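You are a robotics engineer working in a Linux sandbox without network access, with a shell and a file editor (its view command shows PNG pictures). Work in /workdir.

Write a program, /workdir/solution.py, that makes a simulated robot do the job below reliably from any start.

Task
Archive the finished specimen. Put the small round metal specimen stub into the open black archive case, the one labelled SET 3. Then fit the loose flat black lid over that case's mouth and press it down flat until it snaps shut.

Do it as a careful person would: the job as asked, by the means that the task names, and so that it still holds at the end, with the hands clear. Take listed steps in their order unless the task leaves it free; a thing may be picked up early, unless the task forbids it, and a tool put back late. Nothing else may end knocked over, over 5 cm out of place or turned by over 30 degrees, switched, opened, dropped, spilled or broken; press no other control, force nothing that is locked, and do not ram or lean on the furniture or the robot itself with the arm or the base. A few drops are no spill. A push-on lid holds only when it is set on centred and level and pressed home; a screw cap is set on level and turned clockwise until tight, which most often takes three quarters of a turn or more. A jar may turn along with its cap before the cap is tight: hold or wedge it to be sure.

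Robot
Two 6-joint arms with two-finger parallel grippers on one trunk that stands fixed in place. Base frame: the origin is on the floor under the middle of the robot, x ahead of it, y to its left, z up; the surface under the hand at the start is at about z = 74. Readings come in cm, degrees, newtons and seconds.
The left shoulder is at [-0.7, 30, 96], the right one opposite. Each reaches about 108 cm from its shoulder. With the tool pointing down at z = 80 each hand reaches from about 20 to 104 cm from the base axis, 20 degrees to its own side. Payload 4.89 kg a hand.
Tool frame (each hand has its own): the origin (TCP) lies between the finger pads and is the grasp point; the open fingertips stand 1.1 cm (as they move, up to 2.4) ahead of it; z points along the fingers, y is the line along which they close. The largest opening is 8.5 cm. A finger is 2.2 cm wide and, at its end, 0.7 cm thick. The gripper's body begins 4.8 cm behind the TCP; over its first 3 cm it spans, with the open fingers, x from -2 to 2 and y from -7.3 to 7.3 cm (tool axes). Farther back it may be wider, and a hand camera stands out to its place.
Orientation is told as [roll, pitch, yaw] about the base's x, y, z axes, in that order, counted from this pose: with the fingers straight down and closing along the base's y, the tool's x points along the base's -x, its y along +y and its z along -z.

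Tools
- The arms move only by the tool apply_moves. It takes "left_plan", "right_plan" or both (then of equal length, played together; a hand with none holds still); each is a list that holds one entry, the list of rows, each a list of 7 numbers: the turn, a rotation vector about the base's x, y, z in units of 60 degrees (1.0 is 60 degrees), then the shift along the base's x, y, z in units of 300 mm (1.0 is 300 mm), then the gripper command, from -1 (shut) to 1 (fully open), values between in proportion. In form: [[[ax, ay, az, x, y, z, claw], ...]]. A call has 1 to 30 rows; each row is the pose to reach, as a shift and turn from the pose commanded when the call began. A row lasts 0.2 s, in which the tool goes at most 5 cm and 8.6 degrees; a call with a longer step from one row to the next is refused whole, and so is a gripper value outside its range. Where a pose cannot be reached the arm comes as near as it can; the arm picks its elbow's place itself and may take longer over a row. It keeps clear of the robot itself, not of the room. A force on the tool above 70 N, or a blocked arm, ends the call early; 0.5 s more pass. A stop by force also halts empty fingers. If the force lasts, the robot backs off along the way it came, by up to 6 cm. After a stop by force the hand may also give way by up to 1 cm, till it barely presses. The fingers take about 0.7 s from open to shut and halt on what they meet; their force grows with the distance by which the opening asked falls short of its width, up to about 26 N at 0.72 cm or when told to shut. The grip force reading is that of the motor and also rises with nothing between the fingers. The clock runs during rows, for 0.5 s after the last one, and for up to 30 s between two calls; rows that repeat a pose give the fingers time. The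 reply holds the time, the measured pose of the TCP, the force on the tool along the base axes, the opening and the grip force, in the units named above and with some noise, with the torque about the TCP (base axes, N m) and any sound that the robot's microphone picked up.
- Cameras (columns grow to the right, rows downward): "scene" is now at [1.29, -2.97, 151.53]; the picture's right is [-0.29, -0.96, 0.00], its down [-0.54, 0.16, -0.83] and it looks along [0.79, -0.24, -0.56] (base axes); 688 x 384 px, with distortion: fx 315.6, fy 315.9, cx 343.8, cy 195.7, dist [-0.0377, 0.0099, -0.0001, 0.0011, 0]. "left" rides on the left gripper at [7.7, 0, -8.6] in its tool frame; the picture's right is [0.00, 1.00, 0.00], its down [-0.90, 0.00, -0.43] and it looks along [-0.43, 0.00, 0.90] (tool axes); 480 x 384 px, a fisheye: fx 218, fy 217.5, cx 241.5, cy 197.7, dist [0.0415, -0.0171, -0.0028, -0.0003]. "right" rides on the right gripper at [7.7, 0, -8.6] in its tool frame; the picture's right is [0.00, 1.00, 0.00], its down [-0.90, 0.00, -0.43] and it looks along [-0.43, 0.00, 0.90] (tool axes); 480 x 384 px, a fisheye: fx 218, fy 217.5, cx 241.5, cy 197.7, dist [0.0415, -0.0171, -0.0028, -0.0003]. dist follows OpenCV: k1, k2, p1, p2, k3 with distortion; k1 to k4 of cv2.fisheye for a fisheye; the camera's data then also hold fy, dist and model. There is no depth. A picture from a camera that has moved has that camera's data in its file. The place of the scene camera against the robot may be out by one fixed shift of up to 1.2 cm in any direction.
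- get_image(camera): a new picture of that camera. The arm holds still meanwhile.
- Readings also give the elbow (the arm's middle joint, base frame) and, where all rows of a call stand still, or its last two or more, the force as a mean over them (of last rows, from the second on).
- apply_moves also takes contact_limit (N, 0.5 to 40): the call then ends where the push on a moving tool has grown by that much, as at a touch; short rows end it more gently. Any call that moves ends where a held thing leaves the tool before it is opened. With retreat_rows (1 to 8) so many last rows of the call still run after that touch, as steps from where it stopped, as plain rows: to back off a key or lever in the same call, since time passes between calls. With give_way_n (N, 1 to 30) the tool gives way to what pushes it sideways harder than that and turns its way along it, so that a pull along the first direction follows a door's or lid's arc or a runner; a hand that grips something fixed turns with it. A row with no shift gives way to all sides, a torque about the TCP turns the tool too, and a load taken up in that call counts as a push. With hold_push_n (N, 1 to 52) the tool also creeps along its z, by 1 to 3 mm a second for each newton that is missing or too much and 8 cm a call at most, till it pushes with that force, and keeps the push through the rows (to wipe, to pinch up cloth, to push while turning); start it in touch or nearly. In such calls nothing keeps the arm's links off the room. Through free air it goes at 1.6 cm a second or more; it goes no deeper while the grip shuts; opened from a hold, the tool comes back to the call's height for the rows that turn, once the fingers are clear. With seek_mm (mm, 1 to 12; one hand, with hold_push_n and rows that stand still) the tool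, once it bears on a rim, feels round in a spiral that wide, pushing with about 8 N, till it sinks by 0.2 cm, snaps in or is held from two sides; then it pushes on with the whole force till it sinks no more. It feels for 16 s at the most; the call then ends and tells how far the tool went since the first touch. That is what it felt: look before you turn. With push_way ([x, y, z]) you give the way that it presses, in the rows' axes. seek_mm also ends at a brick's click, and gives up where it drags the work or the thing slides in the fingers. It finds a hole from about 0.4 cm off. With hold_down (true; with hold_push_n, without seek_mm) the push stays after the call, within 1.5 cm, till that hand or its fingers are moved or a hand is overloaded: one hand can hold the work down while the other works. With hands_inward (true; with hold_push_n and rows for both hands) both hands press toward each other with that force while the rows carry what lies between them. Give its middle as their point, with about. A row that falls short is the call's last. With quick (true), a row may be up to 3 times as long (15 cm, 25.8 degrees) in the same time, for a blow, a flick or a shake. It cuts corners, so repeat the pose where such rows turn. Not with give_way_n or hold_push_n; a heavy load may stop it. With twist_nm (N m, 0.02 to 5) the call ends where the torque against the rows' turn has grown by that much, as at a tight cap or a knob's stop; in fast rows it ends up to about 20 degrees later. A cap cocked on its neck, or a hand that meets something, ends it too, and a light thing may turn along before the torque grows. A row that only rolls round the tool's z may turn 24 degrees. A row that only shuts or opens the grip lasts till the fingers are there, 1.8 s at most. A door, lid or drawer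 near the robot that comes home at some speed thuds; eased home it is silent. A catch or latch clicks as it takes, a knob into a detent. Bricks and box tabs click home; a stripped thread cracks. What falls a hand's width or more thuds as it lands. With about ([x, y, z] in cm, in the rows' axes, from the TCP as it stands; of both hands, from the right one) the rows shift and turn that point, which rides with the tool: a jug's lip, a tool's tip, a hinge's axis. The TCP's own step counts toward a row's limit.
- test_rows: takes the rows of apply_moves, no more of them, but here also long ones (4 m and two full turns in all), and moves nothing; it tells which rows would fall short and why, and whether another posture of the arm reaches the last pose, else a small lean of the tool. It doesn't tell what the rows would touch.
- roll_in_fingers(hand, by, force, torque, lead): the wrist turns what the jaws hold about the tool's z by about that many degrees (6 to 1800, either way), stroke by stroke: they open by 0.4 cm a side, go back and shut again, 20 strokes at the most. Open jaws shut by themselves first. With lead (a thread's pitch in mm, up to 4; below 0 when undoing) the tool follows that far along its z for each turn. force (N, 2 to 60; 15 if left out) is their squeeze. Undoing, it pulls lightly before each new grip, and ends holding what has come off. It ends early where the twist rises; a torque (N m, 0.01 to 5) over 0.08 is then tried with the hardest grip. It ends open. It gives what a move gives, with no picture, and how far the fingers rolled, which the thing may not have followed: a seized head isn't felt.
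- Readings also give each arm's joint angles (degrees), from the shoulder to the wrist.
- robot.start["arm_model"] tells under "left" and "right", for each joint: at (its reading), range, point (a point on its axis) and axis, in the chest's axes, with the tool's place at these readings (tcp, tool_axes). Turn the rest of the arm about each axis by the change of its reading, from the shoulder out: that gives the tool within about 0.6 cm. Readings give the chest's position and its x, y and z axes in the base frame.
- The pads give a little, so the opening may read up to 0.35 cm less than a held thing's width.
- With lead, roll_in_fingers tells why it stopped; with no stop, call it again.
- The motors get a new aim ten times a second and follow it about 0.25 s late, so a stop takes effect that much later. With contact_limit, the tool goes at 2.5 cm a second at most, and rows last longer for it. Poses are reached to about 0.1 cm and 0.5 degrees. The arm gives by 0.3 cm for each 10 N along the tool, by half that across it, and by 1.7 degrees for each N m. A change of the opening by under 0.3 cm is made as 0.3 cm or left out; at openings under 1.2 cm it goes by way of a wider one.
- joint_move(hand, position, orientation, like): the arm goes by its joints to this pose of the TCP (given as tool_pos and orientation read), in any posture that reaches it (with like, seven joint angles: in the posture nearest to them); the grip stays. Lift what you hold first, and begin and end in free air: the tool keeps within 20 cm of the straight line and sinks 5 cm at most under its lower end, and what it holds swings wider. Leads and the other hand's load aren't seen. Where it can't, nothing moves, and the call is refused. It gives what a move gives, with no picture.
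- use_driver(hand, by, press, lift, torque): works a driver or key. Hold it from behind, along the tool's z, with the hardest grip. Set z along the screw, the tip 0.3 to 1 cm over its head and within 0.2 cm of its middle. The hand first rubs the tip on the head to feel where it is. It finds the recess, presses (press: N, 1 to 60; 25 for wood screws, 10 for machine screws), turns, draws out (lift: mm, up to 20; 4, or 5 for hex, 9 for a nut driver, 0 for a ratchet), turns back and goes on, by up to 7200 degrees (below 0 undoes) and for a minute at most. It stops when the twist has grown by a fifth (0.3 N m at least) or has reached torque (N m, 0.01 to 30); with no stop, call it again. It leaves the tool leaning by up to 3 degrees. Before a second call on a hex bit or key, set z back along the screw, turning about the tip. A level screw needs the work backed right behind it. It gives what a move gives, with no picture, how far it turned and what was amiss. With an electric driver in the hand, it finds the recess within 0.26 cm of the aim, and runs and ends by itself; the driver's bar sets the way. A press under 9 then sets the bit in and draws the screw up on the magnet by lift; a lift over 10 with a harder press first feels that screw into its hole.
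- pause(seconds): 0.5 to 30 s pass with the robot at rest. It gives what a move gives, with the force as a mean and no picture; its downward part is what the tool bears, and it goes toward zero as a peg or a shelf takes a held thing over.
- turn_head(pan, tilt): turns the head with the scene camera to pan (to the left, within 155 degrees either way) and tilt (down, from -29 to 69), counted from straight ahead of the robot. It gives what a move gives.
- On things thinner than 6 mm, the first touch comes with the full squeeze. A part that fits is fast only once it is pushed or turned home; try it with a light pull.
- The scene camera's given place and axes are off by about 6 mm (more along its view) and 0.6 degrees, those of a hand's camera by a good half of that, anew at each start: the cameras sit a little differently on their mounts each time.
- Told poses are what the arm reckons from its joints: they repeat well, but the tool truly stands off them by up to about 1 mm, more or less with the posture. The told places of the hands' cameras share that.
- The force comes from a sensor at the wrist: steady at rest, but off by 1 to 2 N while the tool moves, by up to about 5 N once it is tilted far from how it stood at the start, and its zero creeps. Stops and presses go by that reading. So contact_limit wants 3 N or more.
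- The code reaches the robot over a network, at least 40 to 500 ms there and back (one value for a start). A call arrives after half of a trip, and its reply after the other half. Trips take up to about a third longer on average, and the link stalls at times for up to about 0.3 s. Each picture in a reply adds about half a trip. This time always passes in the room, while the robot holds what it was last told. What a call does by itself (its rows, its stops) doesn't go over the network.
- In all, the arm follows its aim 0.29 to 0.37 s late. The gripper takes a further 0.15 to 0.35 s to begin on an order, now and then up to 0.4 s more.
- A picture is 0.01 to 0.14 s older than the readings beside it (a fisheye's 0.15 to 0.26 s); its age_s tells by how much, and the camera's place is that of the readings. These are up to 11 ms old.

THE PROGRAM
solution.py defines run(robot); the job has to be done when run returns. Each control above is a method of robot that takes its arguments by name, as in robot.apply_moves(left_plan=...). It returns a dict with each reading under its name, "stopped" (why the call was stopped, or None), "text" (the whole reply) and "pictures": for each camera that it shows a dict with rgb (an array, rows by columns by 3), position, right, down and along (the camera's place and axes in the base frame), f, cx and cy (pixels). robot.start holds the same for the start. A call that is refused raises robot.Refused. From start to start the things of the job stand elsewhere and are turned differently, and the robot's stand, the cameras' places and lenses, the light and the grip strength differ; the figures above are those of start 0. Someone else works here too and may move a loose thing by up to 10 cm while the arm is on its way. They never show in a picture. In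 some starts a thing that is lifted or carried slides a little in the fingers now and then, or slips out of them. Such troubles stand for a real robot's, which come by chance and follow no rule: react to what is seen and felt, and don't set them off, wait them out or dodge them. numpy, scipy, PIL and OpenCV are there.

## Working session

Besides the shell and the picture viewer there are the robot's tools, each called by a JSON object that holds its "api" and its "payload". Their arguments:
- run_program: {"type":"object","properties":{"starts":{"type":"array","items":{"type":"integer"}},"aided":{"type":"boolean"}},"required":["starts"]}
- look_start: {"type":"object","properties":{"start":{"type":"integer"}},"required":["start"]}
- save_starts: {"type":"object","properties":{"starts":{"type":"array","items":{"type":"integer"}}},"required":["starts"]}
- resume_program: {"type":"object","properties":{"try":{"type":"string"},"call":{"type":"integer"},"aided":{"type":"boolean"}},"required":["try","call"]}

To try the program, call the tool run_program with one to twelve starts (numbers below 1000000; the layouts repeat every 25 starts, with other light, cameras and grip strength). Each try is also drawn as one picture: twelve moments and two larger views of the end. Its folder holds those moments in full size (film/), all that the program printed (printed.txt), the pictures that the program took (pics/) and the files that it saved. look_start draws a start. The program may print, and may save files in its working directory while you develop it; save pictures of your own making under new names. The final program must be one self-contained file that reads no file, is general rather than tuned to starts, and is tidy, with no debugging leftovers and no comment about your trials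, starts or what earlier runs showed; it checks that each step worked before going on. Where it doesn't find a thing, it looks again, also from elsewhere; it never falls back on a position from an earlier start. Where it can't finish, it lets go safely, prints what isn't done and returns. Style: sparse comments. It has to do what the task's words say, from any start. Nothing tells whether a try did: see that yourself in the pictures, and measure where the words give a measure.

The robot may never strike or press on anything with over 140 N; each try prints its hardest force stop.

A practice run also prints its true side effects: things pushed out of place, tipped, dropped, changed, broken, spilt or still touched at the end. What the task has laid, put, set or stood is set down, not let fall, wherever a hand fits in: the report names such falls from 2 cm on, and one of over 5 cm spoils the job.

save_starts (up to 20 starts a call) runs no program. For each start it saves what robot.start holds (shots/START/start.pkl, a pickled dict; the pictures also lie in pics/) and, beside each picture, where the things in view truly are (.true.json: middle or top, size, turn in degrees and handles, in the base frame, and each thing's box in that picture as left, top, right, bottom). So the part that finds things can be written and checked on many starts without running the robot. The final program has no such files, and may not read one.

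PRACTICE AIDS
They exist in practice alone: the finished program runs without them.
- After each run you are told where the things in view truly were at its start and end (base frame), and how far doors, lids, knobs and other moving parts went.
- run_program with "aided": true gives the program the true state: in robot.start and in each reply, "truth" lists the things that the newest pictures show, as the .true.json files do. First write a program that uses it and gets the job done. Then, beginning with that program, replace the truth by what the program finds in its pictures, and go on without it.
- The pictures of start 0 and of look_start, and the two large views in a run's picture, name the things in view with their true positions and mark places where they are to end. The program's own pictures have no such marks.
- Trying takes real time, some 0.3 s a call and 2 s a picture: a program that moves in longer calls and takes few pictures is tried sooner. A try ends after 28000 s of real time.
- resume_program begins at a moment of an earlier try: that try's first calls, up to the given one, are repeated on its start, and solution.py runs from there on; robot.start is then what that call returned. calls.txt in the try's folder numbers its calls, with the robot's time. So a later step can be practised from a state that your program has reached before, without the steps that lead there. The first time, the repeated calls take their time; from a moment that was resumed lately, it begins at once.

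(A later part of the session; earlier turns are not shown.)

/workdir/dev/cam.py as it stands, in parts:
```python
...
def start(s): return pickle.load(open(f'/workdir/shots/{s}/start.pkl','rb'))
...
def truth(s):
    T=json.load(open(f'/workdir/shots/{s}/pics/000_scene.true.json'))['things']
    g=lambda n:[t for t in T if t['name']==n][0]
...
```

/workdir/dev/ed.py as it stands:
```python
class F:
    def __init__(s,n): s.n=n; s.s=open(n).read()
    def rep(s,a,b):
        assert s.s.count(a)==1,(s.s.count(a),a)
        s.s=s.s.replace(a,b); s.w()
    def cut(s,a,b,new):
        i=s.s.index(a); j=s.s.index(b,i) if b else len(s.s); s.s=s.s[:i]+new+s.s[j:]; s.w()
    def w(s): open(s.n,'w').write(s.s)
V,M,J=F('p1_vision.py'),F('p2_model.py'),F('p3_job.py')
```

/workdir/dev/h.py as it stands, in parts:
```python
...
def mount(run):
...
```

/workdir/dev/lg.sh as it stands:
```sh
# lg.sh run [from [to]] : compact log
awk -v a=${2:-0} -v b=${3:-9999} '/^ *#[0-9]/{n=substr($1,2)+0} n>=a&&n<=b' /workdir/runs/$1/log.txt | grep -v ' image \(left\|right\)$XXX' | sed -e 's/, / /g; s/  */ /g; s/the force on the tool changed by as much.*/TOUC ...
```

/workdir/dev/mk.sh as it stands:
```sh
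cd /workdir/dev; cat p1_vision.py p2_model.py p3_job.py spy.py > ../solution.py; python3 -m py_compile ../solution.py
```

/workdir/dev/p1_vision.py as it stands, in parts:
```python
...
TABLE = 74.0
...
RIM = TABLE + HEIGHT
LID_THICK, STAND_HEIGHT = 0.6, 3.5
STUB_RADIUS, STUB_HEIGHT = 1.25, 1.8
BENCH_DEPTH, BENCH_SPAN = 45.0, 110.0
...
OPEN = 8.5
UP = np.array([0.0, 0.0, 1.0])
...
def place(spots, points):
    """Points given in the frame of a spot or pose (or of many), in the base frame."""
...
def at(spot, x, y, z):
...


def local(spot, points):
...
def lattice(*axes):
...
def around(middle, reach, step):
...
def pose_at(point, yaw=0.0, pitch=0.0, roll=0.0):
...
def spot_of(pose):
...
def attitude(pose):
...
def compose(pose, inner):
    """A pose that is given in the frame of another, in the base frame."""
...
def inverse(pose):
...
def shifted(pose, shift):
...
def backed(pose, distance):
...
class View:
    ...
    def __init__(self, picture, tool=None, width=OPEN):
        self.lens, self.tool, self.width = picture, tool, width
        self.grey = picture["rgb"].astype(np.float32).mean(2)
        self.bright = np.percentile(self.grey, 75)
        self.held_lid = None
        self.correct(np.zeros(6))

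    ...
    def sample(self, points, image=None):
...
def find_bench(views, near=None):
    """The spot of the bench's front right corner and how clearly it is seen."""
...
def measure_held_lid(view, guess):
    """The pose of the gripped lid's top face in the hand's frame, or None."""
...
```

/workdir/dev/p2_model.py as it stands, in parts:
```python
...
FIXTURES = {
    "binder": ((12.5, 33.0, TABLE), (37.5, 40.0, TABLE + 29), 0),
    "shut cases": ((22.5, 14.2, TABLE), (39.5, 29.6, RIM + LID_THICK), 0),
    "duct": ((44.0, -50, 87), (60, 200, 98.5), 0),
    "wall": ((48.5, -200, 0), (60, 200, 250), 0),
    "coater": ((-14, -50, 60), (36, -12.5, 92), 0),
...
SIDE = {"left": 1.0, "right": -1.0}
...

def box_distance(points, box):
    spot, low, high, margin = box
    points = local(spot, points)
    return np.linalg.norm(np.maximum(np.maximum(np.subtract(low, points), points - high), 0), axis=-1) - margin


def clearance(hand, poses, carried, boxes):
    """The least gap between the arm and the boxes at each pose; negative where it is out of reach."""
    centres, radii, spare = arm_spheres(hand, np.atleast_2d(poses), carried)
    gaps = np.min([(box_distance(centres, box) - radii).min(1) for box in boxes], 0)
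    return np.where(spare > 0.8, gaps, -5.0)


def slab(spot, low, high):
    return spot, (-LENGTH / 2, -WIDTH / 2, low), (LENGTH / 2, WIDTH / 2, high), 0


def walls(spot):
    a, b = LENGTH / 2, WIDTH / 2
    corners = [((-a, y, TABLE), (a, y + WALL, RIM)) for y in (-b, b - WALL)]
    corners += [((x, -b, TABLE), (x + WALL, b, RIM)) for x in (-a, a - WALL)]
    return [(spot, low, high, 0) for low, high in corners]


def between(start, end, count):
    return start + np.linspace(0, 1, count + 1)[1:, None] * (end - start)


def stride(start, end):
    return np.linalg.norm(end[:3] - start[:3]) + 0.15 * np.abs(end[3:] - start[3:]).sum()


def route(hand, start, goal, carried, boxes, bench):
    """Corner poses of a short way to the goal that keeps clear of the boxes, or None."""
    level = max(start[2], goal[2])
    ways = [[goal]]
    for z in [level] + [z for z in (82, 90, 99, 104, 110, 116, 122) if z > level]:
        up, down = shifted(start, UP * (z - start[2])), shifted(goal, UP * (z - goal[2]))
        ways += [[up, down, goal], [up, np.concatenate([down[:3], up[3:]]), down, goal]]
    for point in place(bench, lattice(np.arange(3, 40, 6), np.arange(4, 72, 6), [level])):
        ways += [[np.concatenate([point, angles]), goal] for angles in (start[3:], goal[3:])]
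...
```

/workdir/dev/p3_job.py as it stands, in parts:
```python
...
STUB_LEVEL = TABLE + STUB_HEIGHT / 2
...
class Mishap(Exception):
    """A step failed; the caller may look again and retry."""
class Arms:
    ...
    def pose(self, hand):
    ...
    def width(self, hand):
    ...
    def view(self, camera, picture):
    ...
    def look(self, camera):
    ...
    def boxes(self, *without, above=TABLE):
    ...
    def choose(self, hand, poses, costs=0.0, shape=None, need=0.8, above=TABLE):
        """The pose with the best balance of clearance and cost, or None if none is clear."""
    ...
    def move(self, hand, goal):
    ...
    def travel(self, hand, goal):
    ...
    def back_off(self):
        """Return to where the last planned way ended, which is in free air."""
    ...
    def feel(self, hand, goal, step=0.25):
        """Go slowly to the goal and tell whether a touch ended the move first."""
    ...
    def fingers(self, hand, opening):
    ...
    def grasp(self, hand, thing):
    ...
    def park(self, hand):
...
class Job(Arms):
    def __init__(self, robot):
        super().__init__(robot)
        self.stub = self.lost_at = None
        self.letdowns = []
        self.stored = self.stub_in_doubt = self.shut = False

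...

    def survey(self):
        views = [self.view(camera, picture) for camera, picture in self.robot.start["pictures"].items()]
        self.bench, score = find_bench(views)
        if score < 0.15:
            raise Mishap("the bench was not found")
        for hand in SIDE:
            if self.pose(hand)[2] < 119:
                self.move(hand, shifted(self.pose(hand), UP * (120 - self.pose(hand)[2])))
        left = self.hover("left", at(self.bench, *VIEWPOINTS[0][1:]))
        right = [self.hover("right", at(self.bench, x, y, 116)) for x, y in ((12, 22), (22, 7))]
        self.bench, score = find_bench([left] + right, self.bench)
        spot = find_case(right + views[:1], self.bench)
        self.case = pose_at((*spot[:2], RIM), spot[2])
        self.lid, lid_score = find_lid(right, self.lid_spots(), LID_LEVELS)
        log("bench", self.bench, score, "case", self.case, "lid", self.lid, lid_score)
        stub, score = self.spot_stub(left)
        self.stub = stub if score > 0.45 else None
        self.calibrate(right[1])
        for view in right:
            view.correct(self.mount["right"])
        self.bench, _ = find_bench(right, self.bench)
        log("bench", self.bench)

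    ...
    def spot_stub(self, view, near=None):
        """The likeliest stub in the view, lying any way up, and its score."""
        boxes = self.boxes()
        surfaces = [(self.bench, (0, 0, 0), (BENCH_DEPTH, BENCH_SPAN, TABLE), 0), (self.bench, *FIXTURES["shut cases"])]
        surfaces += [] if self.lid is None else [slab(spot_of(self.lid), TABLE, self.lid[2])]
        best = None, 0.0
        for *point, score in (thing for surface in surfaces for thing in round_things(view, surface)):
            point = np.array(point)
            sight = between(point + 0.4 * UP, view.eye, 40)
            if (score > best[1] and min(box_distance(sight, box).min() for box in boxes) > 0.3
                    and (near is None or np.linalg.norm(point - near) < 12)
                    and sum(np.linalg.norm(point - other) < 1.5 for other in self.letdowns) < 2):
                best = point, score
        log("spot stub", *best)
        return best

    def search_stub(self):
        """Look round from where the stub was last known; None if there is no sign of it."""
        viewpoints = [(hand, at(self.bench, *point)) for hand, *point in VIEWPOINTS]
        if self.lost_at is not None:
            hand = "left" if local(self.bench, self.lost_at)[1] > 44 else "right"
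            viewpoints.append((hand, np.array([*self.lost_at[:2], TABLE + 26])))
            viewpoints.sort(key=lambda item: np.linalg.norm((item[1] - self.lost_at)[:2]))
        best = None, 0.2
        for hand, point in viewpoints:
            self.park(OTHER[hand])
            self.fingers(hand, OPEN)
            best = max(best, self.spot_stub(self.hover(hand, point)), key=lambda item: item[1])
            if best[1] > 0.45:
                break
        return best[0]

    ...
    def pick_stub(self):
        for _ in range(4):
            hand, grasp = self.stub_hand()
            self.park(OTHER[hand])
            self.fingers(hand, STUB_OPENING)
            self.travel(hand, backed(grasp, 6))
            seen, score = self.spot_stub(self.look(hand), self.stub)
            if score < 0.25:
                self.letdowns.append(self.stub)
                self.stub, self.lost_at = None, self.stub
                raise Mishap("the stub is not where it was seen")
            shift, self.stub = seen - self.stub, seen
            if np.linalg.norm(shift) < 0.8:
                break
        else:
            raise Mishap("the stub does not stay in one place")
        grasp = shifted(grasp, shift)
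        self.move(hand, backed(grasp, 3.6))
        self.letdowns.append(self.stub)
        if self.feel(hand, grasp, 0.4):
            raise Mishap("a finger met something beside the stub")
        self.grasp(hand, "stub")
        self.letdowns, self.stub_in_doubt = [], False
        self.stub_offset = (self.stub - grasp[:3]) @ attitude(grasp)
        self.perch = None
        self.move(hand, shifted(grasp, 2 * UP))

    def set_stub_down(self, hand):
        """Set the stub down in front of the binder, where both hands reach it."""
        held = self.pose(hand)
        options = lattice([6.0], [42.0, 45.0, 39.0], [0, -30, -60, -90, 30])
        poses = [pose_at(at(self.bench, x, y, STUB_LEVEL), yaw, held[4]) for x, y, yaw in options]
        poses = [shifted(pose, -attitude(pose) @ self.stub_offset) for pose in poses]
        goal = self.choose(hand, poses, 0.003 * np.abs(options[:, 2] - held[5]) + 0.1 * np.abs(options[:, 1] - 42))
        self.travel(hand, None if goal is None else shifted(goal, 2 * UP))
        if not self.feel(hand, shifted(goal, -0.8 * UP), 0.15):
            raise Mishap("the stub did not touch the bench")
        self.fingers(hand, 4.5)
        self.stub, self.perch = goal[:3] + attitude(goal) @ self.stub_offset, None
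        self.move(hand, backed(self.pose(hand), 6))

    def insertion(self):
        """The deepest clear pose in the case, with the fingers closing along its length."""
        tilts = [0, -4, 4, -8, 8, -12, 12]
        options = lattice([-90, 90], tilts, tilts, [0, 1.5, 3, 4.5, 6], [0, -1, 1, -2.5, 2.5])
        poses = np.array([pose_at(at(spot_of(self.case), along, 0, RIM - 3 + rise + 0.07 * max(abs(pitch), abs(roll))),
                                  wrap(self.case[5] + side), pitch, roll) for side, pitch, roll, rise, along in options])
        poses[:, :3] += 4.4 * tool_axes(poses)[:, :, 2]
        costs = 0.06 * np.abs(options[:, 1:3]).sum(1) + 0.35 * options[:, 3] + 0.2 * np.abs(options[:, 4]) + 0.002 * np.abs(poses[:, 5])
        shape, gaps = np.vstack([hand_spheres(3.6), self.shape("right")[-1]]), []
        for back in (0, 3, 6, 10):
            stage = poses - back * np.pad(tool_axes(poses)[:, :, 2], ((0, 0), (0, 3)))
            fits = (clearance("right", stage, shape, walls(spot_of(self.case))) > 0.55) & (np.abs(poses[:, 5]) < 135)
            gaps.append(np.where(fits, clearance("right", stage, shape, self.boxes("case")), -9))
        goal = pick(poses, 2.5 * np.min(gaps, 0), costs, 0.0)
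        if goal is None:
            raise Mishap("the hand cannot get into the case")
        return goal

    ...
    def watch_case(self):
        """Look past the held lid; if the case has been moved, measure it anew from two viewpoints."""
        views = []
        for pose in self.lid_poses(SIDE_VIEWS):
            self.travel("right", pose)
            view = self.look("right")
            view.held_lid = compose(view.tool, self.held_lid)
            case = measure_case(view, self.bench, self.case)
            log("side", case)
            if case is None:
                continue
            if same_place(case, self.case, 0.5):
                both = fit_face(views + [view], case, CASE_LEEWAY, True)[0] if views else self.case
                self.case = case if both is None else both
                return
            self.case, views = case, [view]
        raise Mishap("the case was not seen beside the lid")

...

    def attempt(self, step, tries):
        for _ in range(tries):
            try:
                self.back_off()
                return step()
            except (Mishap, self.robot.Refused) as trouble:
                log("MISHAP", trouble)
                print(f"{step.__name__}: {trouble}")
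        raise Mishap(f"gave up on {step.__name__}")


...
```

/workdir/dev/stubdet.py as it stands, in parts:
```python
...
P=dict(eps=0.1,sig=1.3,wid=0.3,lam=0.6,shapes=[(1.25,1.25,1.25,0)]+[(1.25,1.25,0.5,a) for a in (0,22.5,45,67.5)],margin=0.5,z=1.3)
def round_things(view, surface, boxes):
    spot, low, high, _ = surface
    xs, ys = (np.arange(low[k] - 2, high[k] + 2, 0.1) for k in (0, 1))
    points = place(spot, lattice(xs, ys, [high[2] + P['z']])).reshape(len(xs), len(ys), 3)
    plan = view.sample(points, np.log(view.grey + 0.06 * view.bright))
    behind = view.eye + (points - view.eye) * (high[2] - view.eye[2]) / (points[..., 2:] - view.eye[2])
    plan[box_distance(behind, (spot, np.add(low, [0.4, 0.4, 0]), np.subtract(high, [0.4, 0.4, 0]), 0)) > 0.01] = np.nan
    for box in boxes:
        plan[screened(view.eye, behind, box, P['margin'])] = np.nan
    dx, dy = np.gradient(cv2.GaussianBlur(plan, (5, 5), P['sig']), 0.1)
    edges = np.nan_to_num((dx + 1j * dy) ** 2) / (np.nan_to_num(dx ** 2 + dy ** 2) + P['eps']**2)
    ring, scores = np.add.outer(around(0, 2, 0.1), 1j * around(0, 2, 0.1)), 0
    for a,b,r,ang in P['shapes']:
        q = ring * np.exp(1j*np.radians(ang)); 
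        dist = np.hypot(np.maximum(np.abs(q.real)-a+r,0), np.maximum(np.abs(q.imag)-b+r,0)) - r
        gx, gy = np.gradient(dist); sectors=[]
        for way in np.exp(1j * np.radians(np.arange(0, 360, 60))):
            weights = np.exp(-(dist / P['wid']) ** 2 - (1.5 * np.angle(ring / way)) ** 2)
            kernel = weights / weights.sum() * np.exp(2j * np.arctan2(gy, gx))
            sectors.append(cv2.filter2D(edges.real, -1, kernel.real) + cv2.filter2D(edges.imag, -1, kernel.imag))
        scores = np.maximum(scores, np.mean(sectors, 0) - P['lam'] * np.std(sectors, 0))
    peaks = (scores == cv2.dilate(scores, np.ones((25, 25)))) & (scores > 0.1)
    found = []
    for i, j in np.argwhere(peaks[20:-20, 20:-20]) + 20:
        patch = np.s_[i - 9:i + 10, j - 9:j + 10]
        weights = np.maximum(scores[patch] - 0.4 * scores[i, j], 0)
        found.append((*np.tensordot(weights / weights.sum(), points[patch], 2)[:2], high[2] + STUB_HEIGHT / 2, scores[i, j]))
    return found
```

```bash
cd /workdir/dev && cat > /tmp/e.py <<'EOF'
from ed import *
V.cut('def round_things(',None,'''def box_distance(points, box):
    spot, low, high, margin = box
    points = local(spot, points)
    return np.linalg.norm(np.maximum(np.maximum(np.subtract(low, points), points - high), 0), axis=-1) - margin


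def screened(eye, points, box):
    """Whether the box, a little enlarged, stands between the eye and each point."""
    spot, low, high, margin = box
    eye = local(spot, eye)
    rays = local(spot, points) - eye + 1e-9
    enter, leave = (np.subtract(low, margin + 0.4) - eye) / rays, (np.add(high, margin + 0.4) - eye) / rays
    first, last = np.minimum(enter, leave).max(-1), np.maximum(enter, leave).min(-1)
    return (first < last) & (first < 1) & (last > 0)


def outline_scores(plan):
    """How well a closed, stub-sized outline of any shade shows round each millimetre cell of a plan view."""
    dx, dy = np.gradient(cv2.GaussianBlur(plan, (5, 5), 1.3), 0.1)
    # Squaring the gradient makes light-to-dark and dark-to-light edges count alike.
    edges = np.nan_to_num((dx + 1j * dy) ** 2) / (np.nan_to_num(dx ** 2 + dy ** 2) + 0.01)
    cells, scores = np.add.outer(around(0, 2, 0.1), 1j * around(0, 2, 0.1)), 0.0
    # On end the stub looks round, on its side nearly square.
    for corners, heading in ((0, 0), (0.11, 0), (0.11, 30), (0.11, 60)):
        gap = np.abs(cells) - STUB_RADIUS - corners * (1 + np.cos(4 * (np.angle(cells) - np.radians(heading))))
        normals, sectors = np.arctan2(*np.gradient(gap)[::-1]), []
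        for way in np.exp(1j * np.radians(np.arange(0, 360, 60))):
            weights = np.exp(-(gap / 0.3) ** 2 - (1.5 * np.angle(cells / way)) ** 2)
            kernel = weights / weights.sum() * np.exp(2j * normals)
            sectors.append(cv2.filter2D(edges.real, -1, kernel.real) + cv2.filter2D(edges.imag, -1, kernel.imag))
        scores = np.maximum(scores, np.mean(sectors, 0) - 0.6 * np.std(sectors, 0))
    return scores


def stub_candidates(view, surface, screens, near=None):
    """Rows of (x, y, z, score) for what may be the stub on top of the surface box, perhaps only near a point."""
    spot, low, high, _ = surface
    low, high = np.add(low, [0.4, 0.4, 0]), np.subtract(high, [0.4, 0.4, 0])
    middle, reach = (low, BENCH_SPAN) if near is None else (local(spot, near), 12)
    xs, ys = (np.arange(max(low[k], middle[k] - reach) - 2, min(high[k], middle[k] + reach) + 2, 0.1) for k in (0, 1))
    if min(len(xs), len(ys)) < 42:
        return []
    points = place(spot, lattice(xs, ys, [high[2] + 1.3])).reshape(len(xs), len(ys), 3)
    plan = view.sample(points, np.log(view.grey + 0.06 * view.bright))
    behind = view.eye + (points - view.eye) * (high[2] - view.eye[2]) / (points[..., 2:] - view.eye[2])
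    plan[box_distance(behind, (spot, low, high, 0)) > 0.01] = np.nan
    for box in screens:
        plan[screened(view.eye, behind, box)] = np.nan
    scores = outline_scores(plan)
    peaks = (scores == cv2.dilate(scores, np.ones((25, 25)))) & (scores > 0.1)
    found = []
    for i, j in np.argwhere(peaks[20:-20, 20:-20]) + 20:
        patch = np.s_[i - 9:i + 10, j - 9:j + 10]
        weights = np.maximum(scores[patch] - 0.4 * scores[i, j], 0)
        found.append((*np.tensordot(weights / weights.sum(), points[patch], 2)[:2], high[2] + STUB_HEIGHT / 2, scores[i, j]))
    return found
''')
M.cut('def box_distance(','def clearance(','')
J.cut('        boxes = self.boxes()\n        surfaces','        log("spot stub"','''        surfaces = [(self.bench, (0, 0, 0), (BENCH_DEPTH, BENCH_SPAN, TABLE), 0), (self.bench, *FIXTURES["shut cases"])]
        surfaces += [] if self.lid is None else [slab(spot_of(self.lid), TABLE, self.lid[2])]
        best = None, 0.0
        for surface in surfaces:
            for *point, score in stub_candidates(view, surface, self.boxes(*COATER_PARTS, above=surface[2][2]), near):
                if score > best[1] and sum(np.linalg.norm(point - other) < 1.5 for other in self.letdowns) < 2:
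                    best = np.array(point), score
''')
J.rep('self.boxes(*COATER_PARTS, above=surface[2][2])','self.boxes(above=surface[2][2])')
J.rep('best = None, 0.2\n','best = None, 0.18\n')
J.rep('if best[1] > 0.45:','if best[1] > 0.3:')
J.rep('stub if score > 0.45 else None','stub if score > 0.3 else None')
J.rep('if score < 0.25:','if score < 0.18:')
EOF
python3 -c "exec(open('/tmp/e.py').read())" && bash mk.sh && cat > t12.py <<'EOF'
exec(open('h.py').read())
def log(*a): pass
D=pickle.load(open('stubdata.pkl','rb'))
for run,s,c,v,t in D:
    if (run,c) in (('019_start5',51),('019_start5',46),('019_start5',86),('020_start12',126),('020_start12',111),('020_start9',76),('021_start0',123),('021_start22',31)):
        T=truth(s)
        class R: start=None
        J=Job(R); J.bench=np.array([*T['corner'],0]); J.case=pose_at((*T['case'][:2],RIM),T['case'][2]); J.lid=pose_at((*T['lid'][:2],78.1))
        t0=time.time(); p,sc=J.spot_stub(v,np.array(t[0]) if c!=46 else None); print(run,c,p-t[0],sc,time.time()-t0)
EOF
python3 t12.py
```

```text
020_start9 76 [0.36 0.09 0.  ] 0.37815323 0.4343681335449219
020_start12 111 [-0.5 -0.1 -0.3] 0.4316412 0.44560742378234863
020_start12 126 [-0.49 -0.43 -0.3 ] 0.3732168 0.4353444576263428
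021_start0 123 [-0.23  0.11 -0.3 ] 0.39247462 0.47423338890075684
021_start22 31 [ 0.64 -0.08  0.  ] 0.15862876 0.6270585060119629
019_start5 46 [ 0.87  1.57 -0.3 ] 0.39911056 2.5569140911102295
019_start5 51 [-0.23  0.06 -0.3 ] 0.30480286 0.31261301040649414
019_start5 86 [-0.2  0.1 -0.3] 0.3276273 0.30660057067871094
```

```bash
cd /workdir/dev && cat > /tmp/e.py <<'EOF'
from ed import *
J.s=J.s.replace('self.held_lid','self.held').replace('view.held =','view.held_lid ='); J.w()
J.cut('    def set_stub_down(self, hand):','    def insertion(self):','''    def set_down(self, hand, places, costs=0.0):
        """Lower the load at the best of these places until it touches, and let go. Gives its pose there."""
        goal = self.choose(hand, [shifted(compose(place, inverse(self.held)), 2 * UP) for place in places], costs)
        self.travel(hand, goal)
        if not self.feel(hand, shifted(goal, -2.8 * UP), 0.15):
            raise Mishap(f"the {self.load[hand]} did not touch down")
        self.fingers(hand, min(self.width(hand) + 2, OPEN))
        self.perch, left = None, compose(self.pose(hand), self.held)
        self.move(hand, backed(self.pose(hand), 6))
        return left

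    def set_stub_down(self, hand):
        """Set the stub down in front of the binder, where both hands reach it."""
        options = lattice([6.0], [42.0, 45.0, 39.0], [0, -30, -60, -90, 30])
        places = [pose_at(at(self.bench, x, y, STUB_LEVEL), yaw) for x, y, yaw in options]
        costs = 0.003 * np.abs(options[:, 2] - self.pose(hand)[5]) + 0.1 * np.abs(options[:, 1] - 42)
        self.stub = np.array([*self.set_down(hand, places, costs)[:2], STUB_LEVEL])

''')
J.rep('''        self.stub_offset = (self.stub - grasp[:3]) @ attitude(grasp)
        self.perch = None
''','''        self.held, self.perch = compose(inverse(grasp), pose_at(self.stub, grasp[5])), None
''')
J.rep('''        self.held, self.lid, self.perch = inverse(grip), None, None
''','''        self.held, self.lid, self.lid_home, self.perch = inverse(grip), None, compose(grasp, inverse(grip)), None
''')
J.rep('''        log("in hand", self.held, measure_held_lid(self.look("right"), self.held))
''','')
J.rep('self.stub = self.lost_at = None','self.stub = self.lost_at = self.lid_home = None')
J.cut('    def attempt(self',None,'''    def withdraw(self):
        """Set down what is still held and take both hands out of the way."""
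        for hand in SIDE:
            if self.load[hand] == "stub":
                self.set_stub_down(hand)
            elif self.load[hand] == "lid":
                self.set_down(hand, [self.lid_home])
            if self.bench is not None:
                self.park(hand)

    def attempt(self, step, tries):
        for _ in range(tries):
            try:
                self.back_off()
                step()
                return True
            except (Mishap, self.robot.Refused) as trouble:
                log("MISHAP", trouble)
                print(f"Trouble: {trouble}.")
        return False


def run(robot):
    job = Job(robot)
    if job.attempt(job.survey, 3) and job.attempt(job.store_stub, 12):
        job.attempt(job.shut_case, 8)
    if not job.attempt(job.withdraw, 3):
        print("Not done: the hands are not back out of the way.")
    if not job.stored:
        print("Not done: the stub is not in the case.")
    print("Done: the stub is in the case and the lid has snapped shut." if job.shut else "Not done: the lid is not fitted.")
''')
J.rep('''        views = [self.view(camera, picture) for camera, picture in self.robot.start["pictures"].items()]
        self.bench, score = find_bench(views)
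        if score < 0.15:
            raise Mishap("the bench was not found")
''','''        views = self.locate_bench()
''')
J.rep('''    def survey(self):
''','''    def locate_bench(self):
        views = [self.look(camera) for camera in ("scene", "left", "right")]
        for pan in (0, -25, 25, None):
            bench, score = find_bench(views)
            if score > 0.15:
                self.bench = bench
                return views
            if pan is not None:
                self.state = self.robot.turn_head(pan=pan, tilt=42)
                views[0] = self.look("scene")
        raise Mishap("the bench was not found")

    def survey(self):
''')
M.rep('''    "duct":''','''    "stand": ((5.5, 19.0, TABLE), (14.5, 25.0, TABLE + STAND_HEIGHT), 0),
    "duct":''')
EOF
python3 -c "exec(open('/tmp/e.py').read())" && bash mk.sh && python3 -c "
import pickle; print(list(pickle.load(open('../shots/0/start.pkl','rb'))['pictures']))"
cat > sm.py <<'EOF'
# one-line summaries of runs: sm.py prefix
import sys,glob,re,pickle,numpy as np
for d in sorted(glob.glob(f'/workdir/runs/{sys.argv[1]}_start*'),key=lambda p:int(p.split('start')[-1])):
    L=open(d+'/log.txt').read().split('\n'); out=[]; t0=None; dist=0; last=None
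    for l in L:
        m=re.match(r'\s+#(\d+) t([\d.]+) (\w*) ([lr]) \[(.*?)\] \[(.*?)\] w([\d.]+) g([\d.-]+)',l)
        if m and m[3]=='':
            p=np.array(eval(m[5])); w=float(m[7]); g=float(m[8]); t=float(m[2])
            if t0 is not None: dist+=np.linalg.norm(p-last)
            if 'left the tool' in l: out.append(f'SLIP#{m[1]} {m[4]} {t-t0:.1f}s {dist:.0f}cm'); t0=None
            elif g>15 and w>1.4:
                if t0 is None: t0=t; dist=0
            else: t0=None
            last=p
            if 'snap' in l: out.append('snap '+re.search(r'F\[.*?\]',l)[0].split()[-1][:-1])
        if l.startswith('LOST'): out[-1:]=[(out[-1] if out else '')+' '+re.sub(r'\s+',' ',l[5:])]
        if l.startswith('MISHAP') and 'slipped' not in l: out.append('!'+l[7:])
        if l.startswith('seat'): out.append(re.sub(r'\s+',' ',l))
        if l.startswith('Traceback'): out.append('CRASH')
    print(d.split('/')[-1],'; '.join(out))
EOF
```

```text
['scene', 'right', 'left']
```

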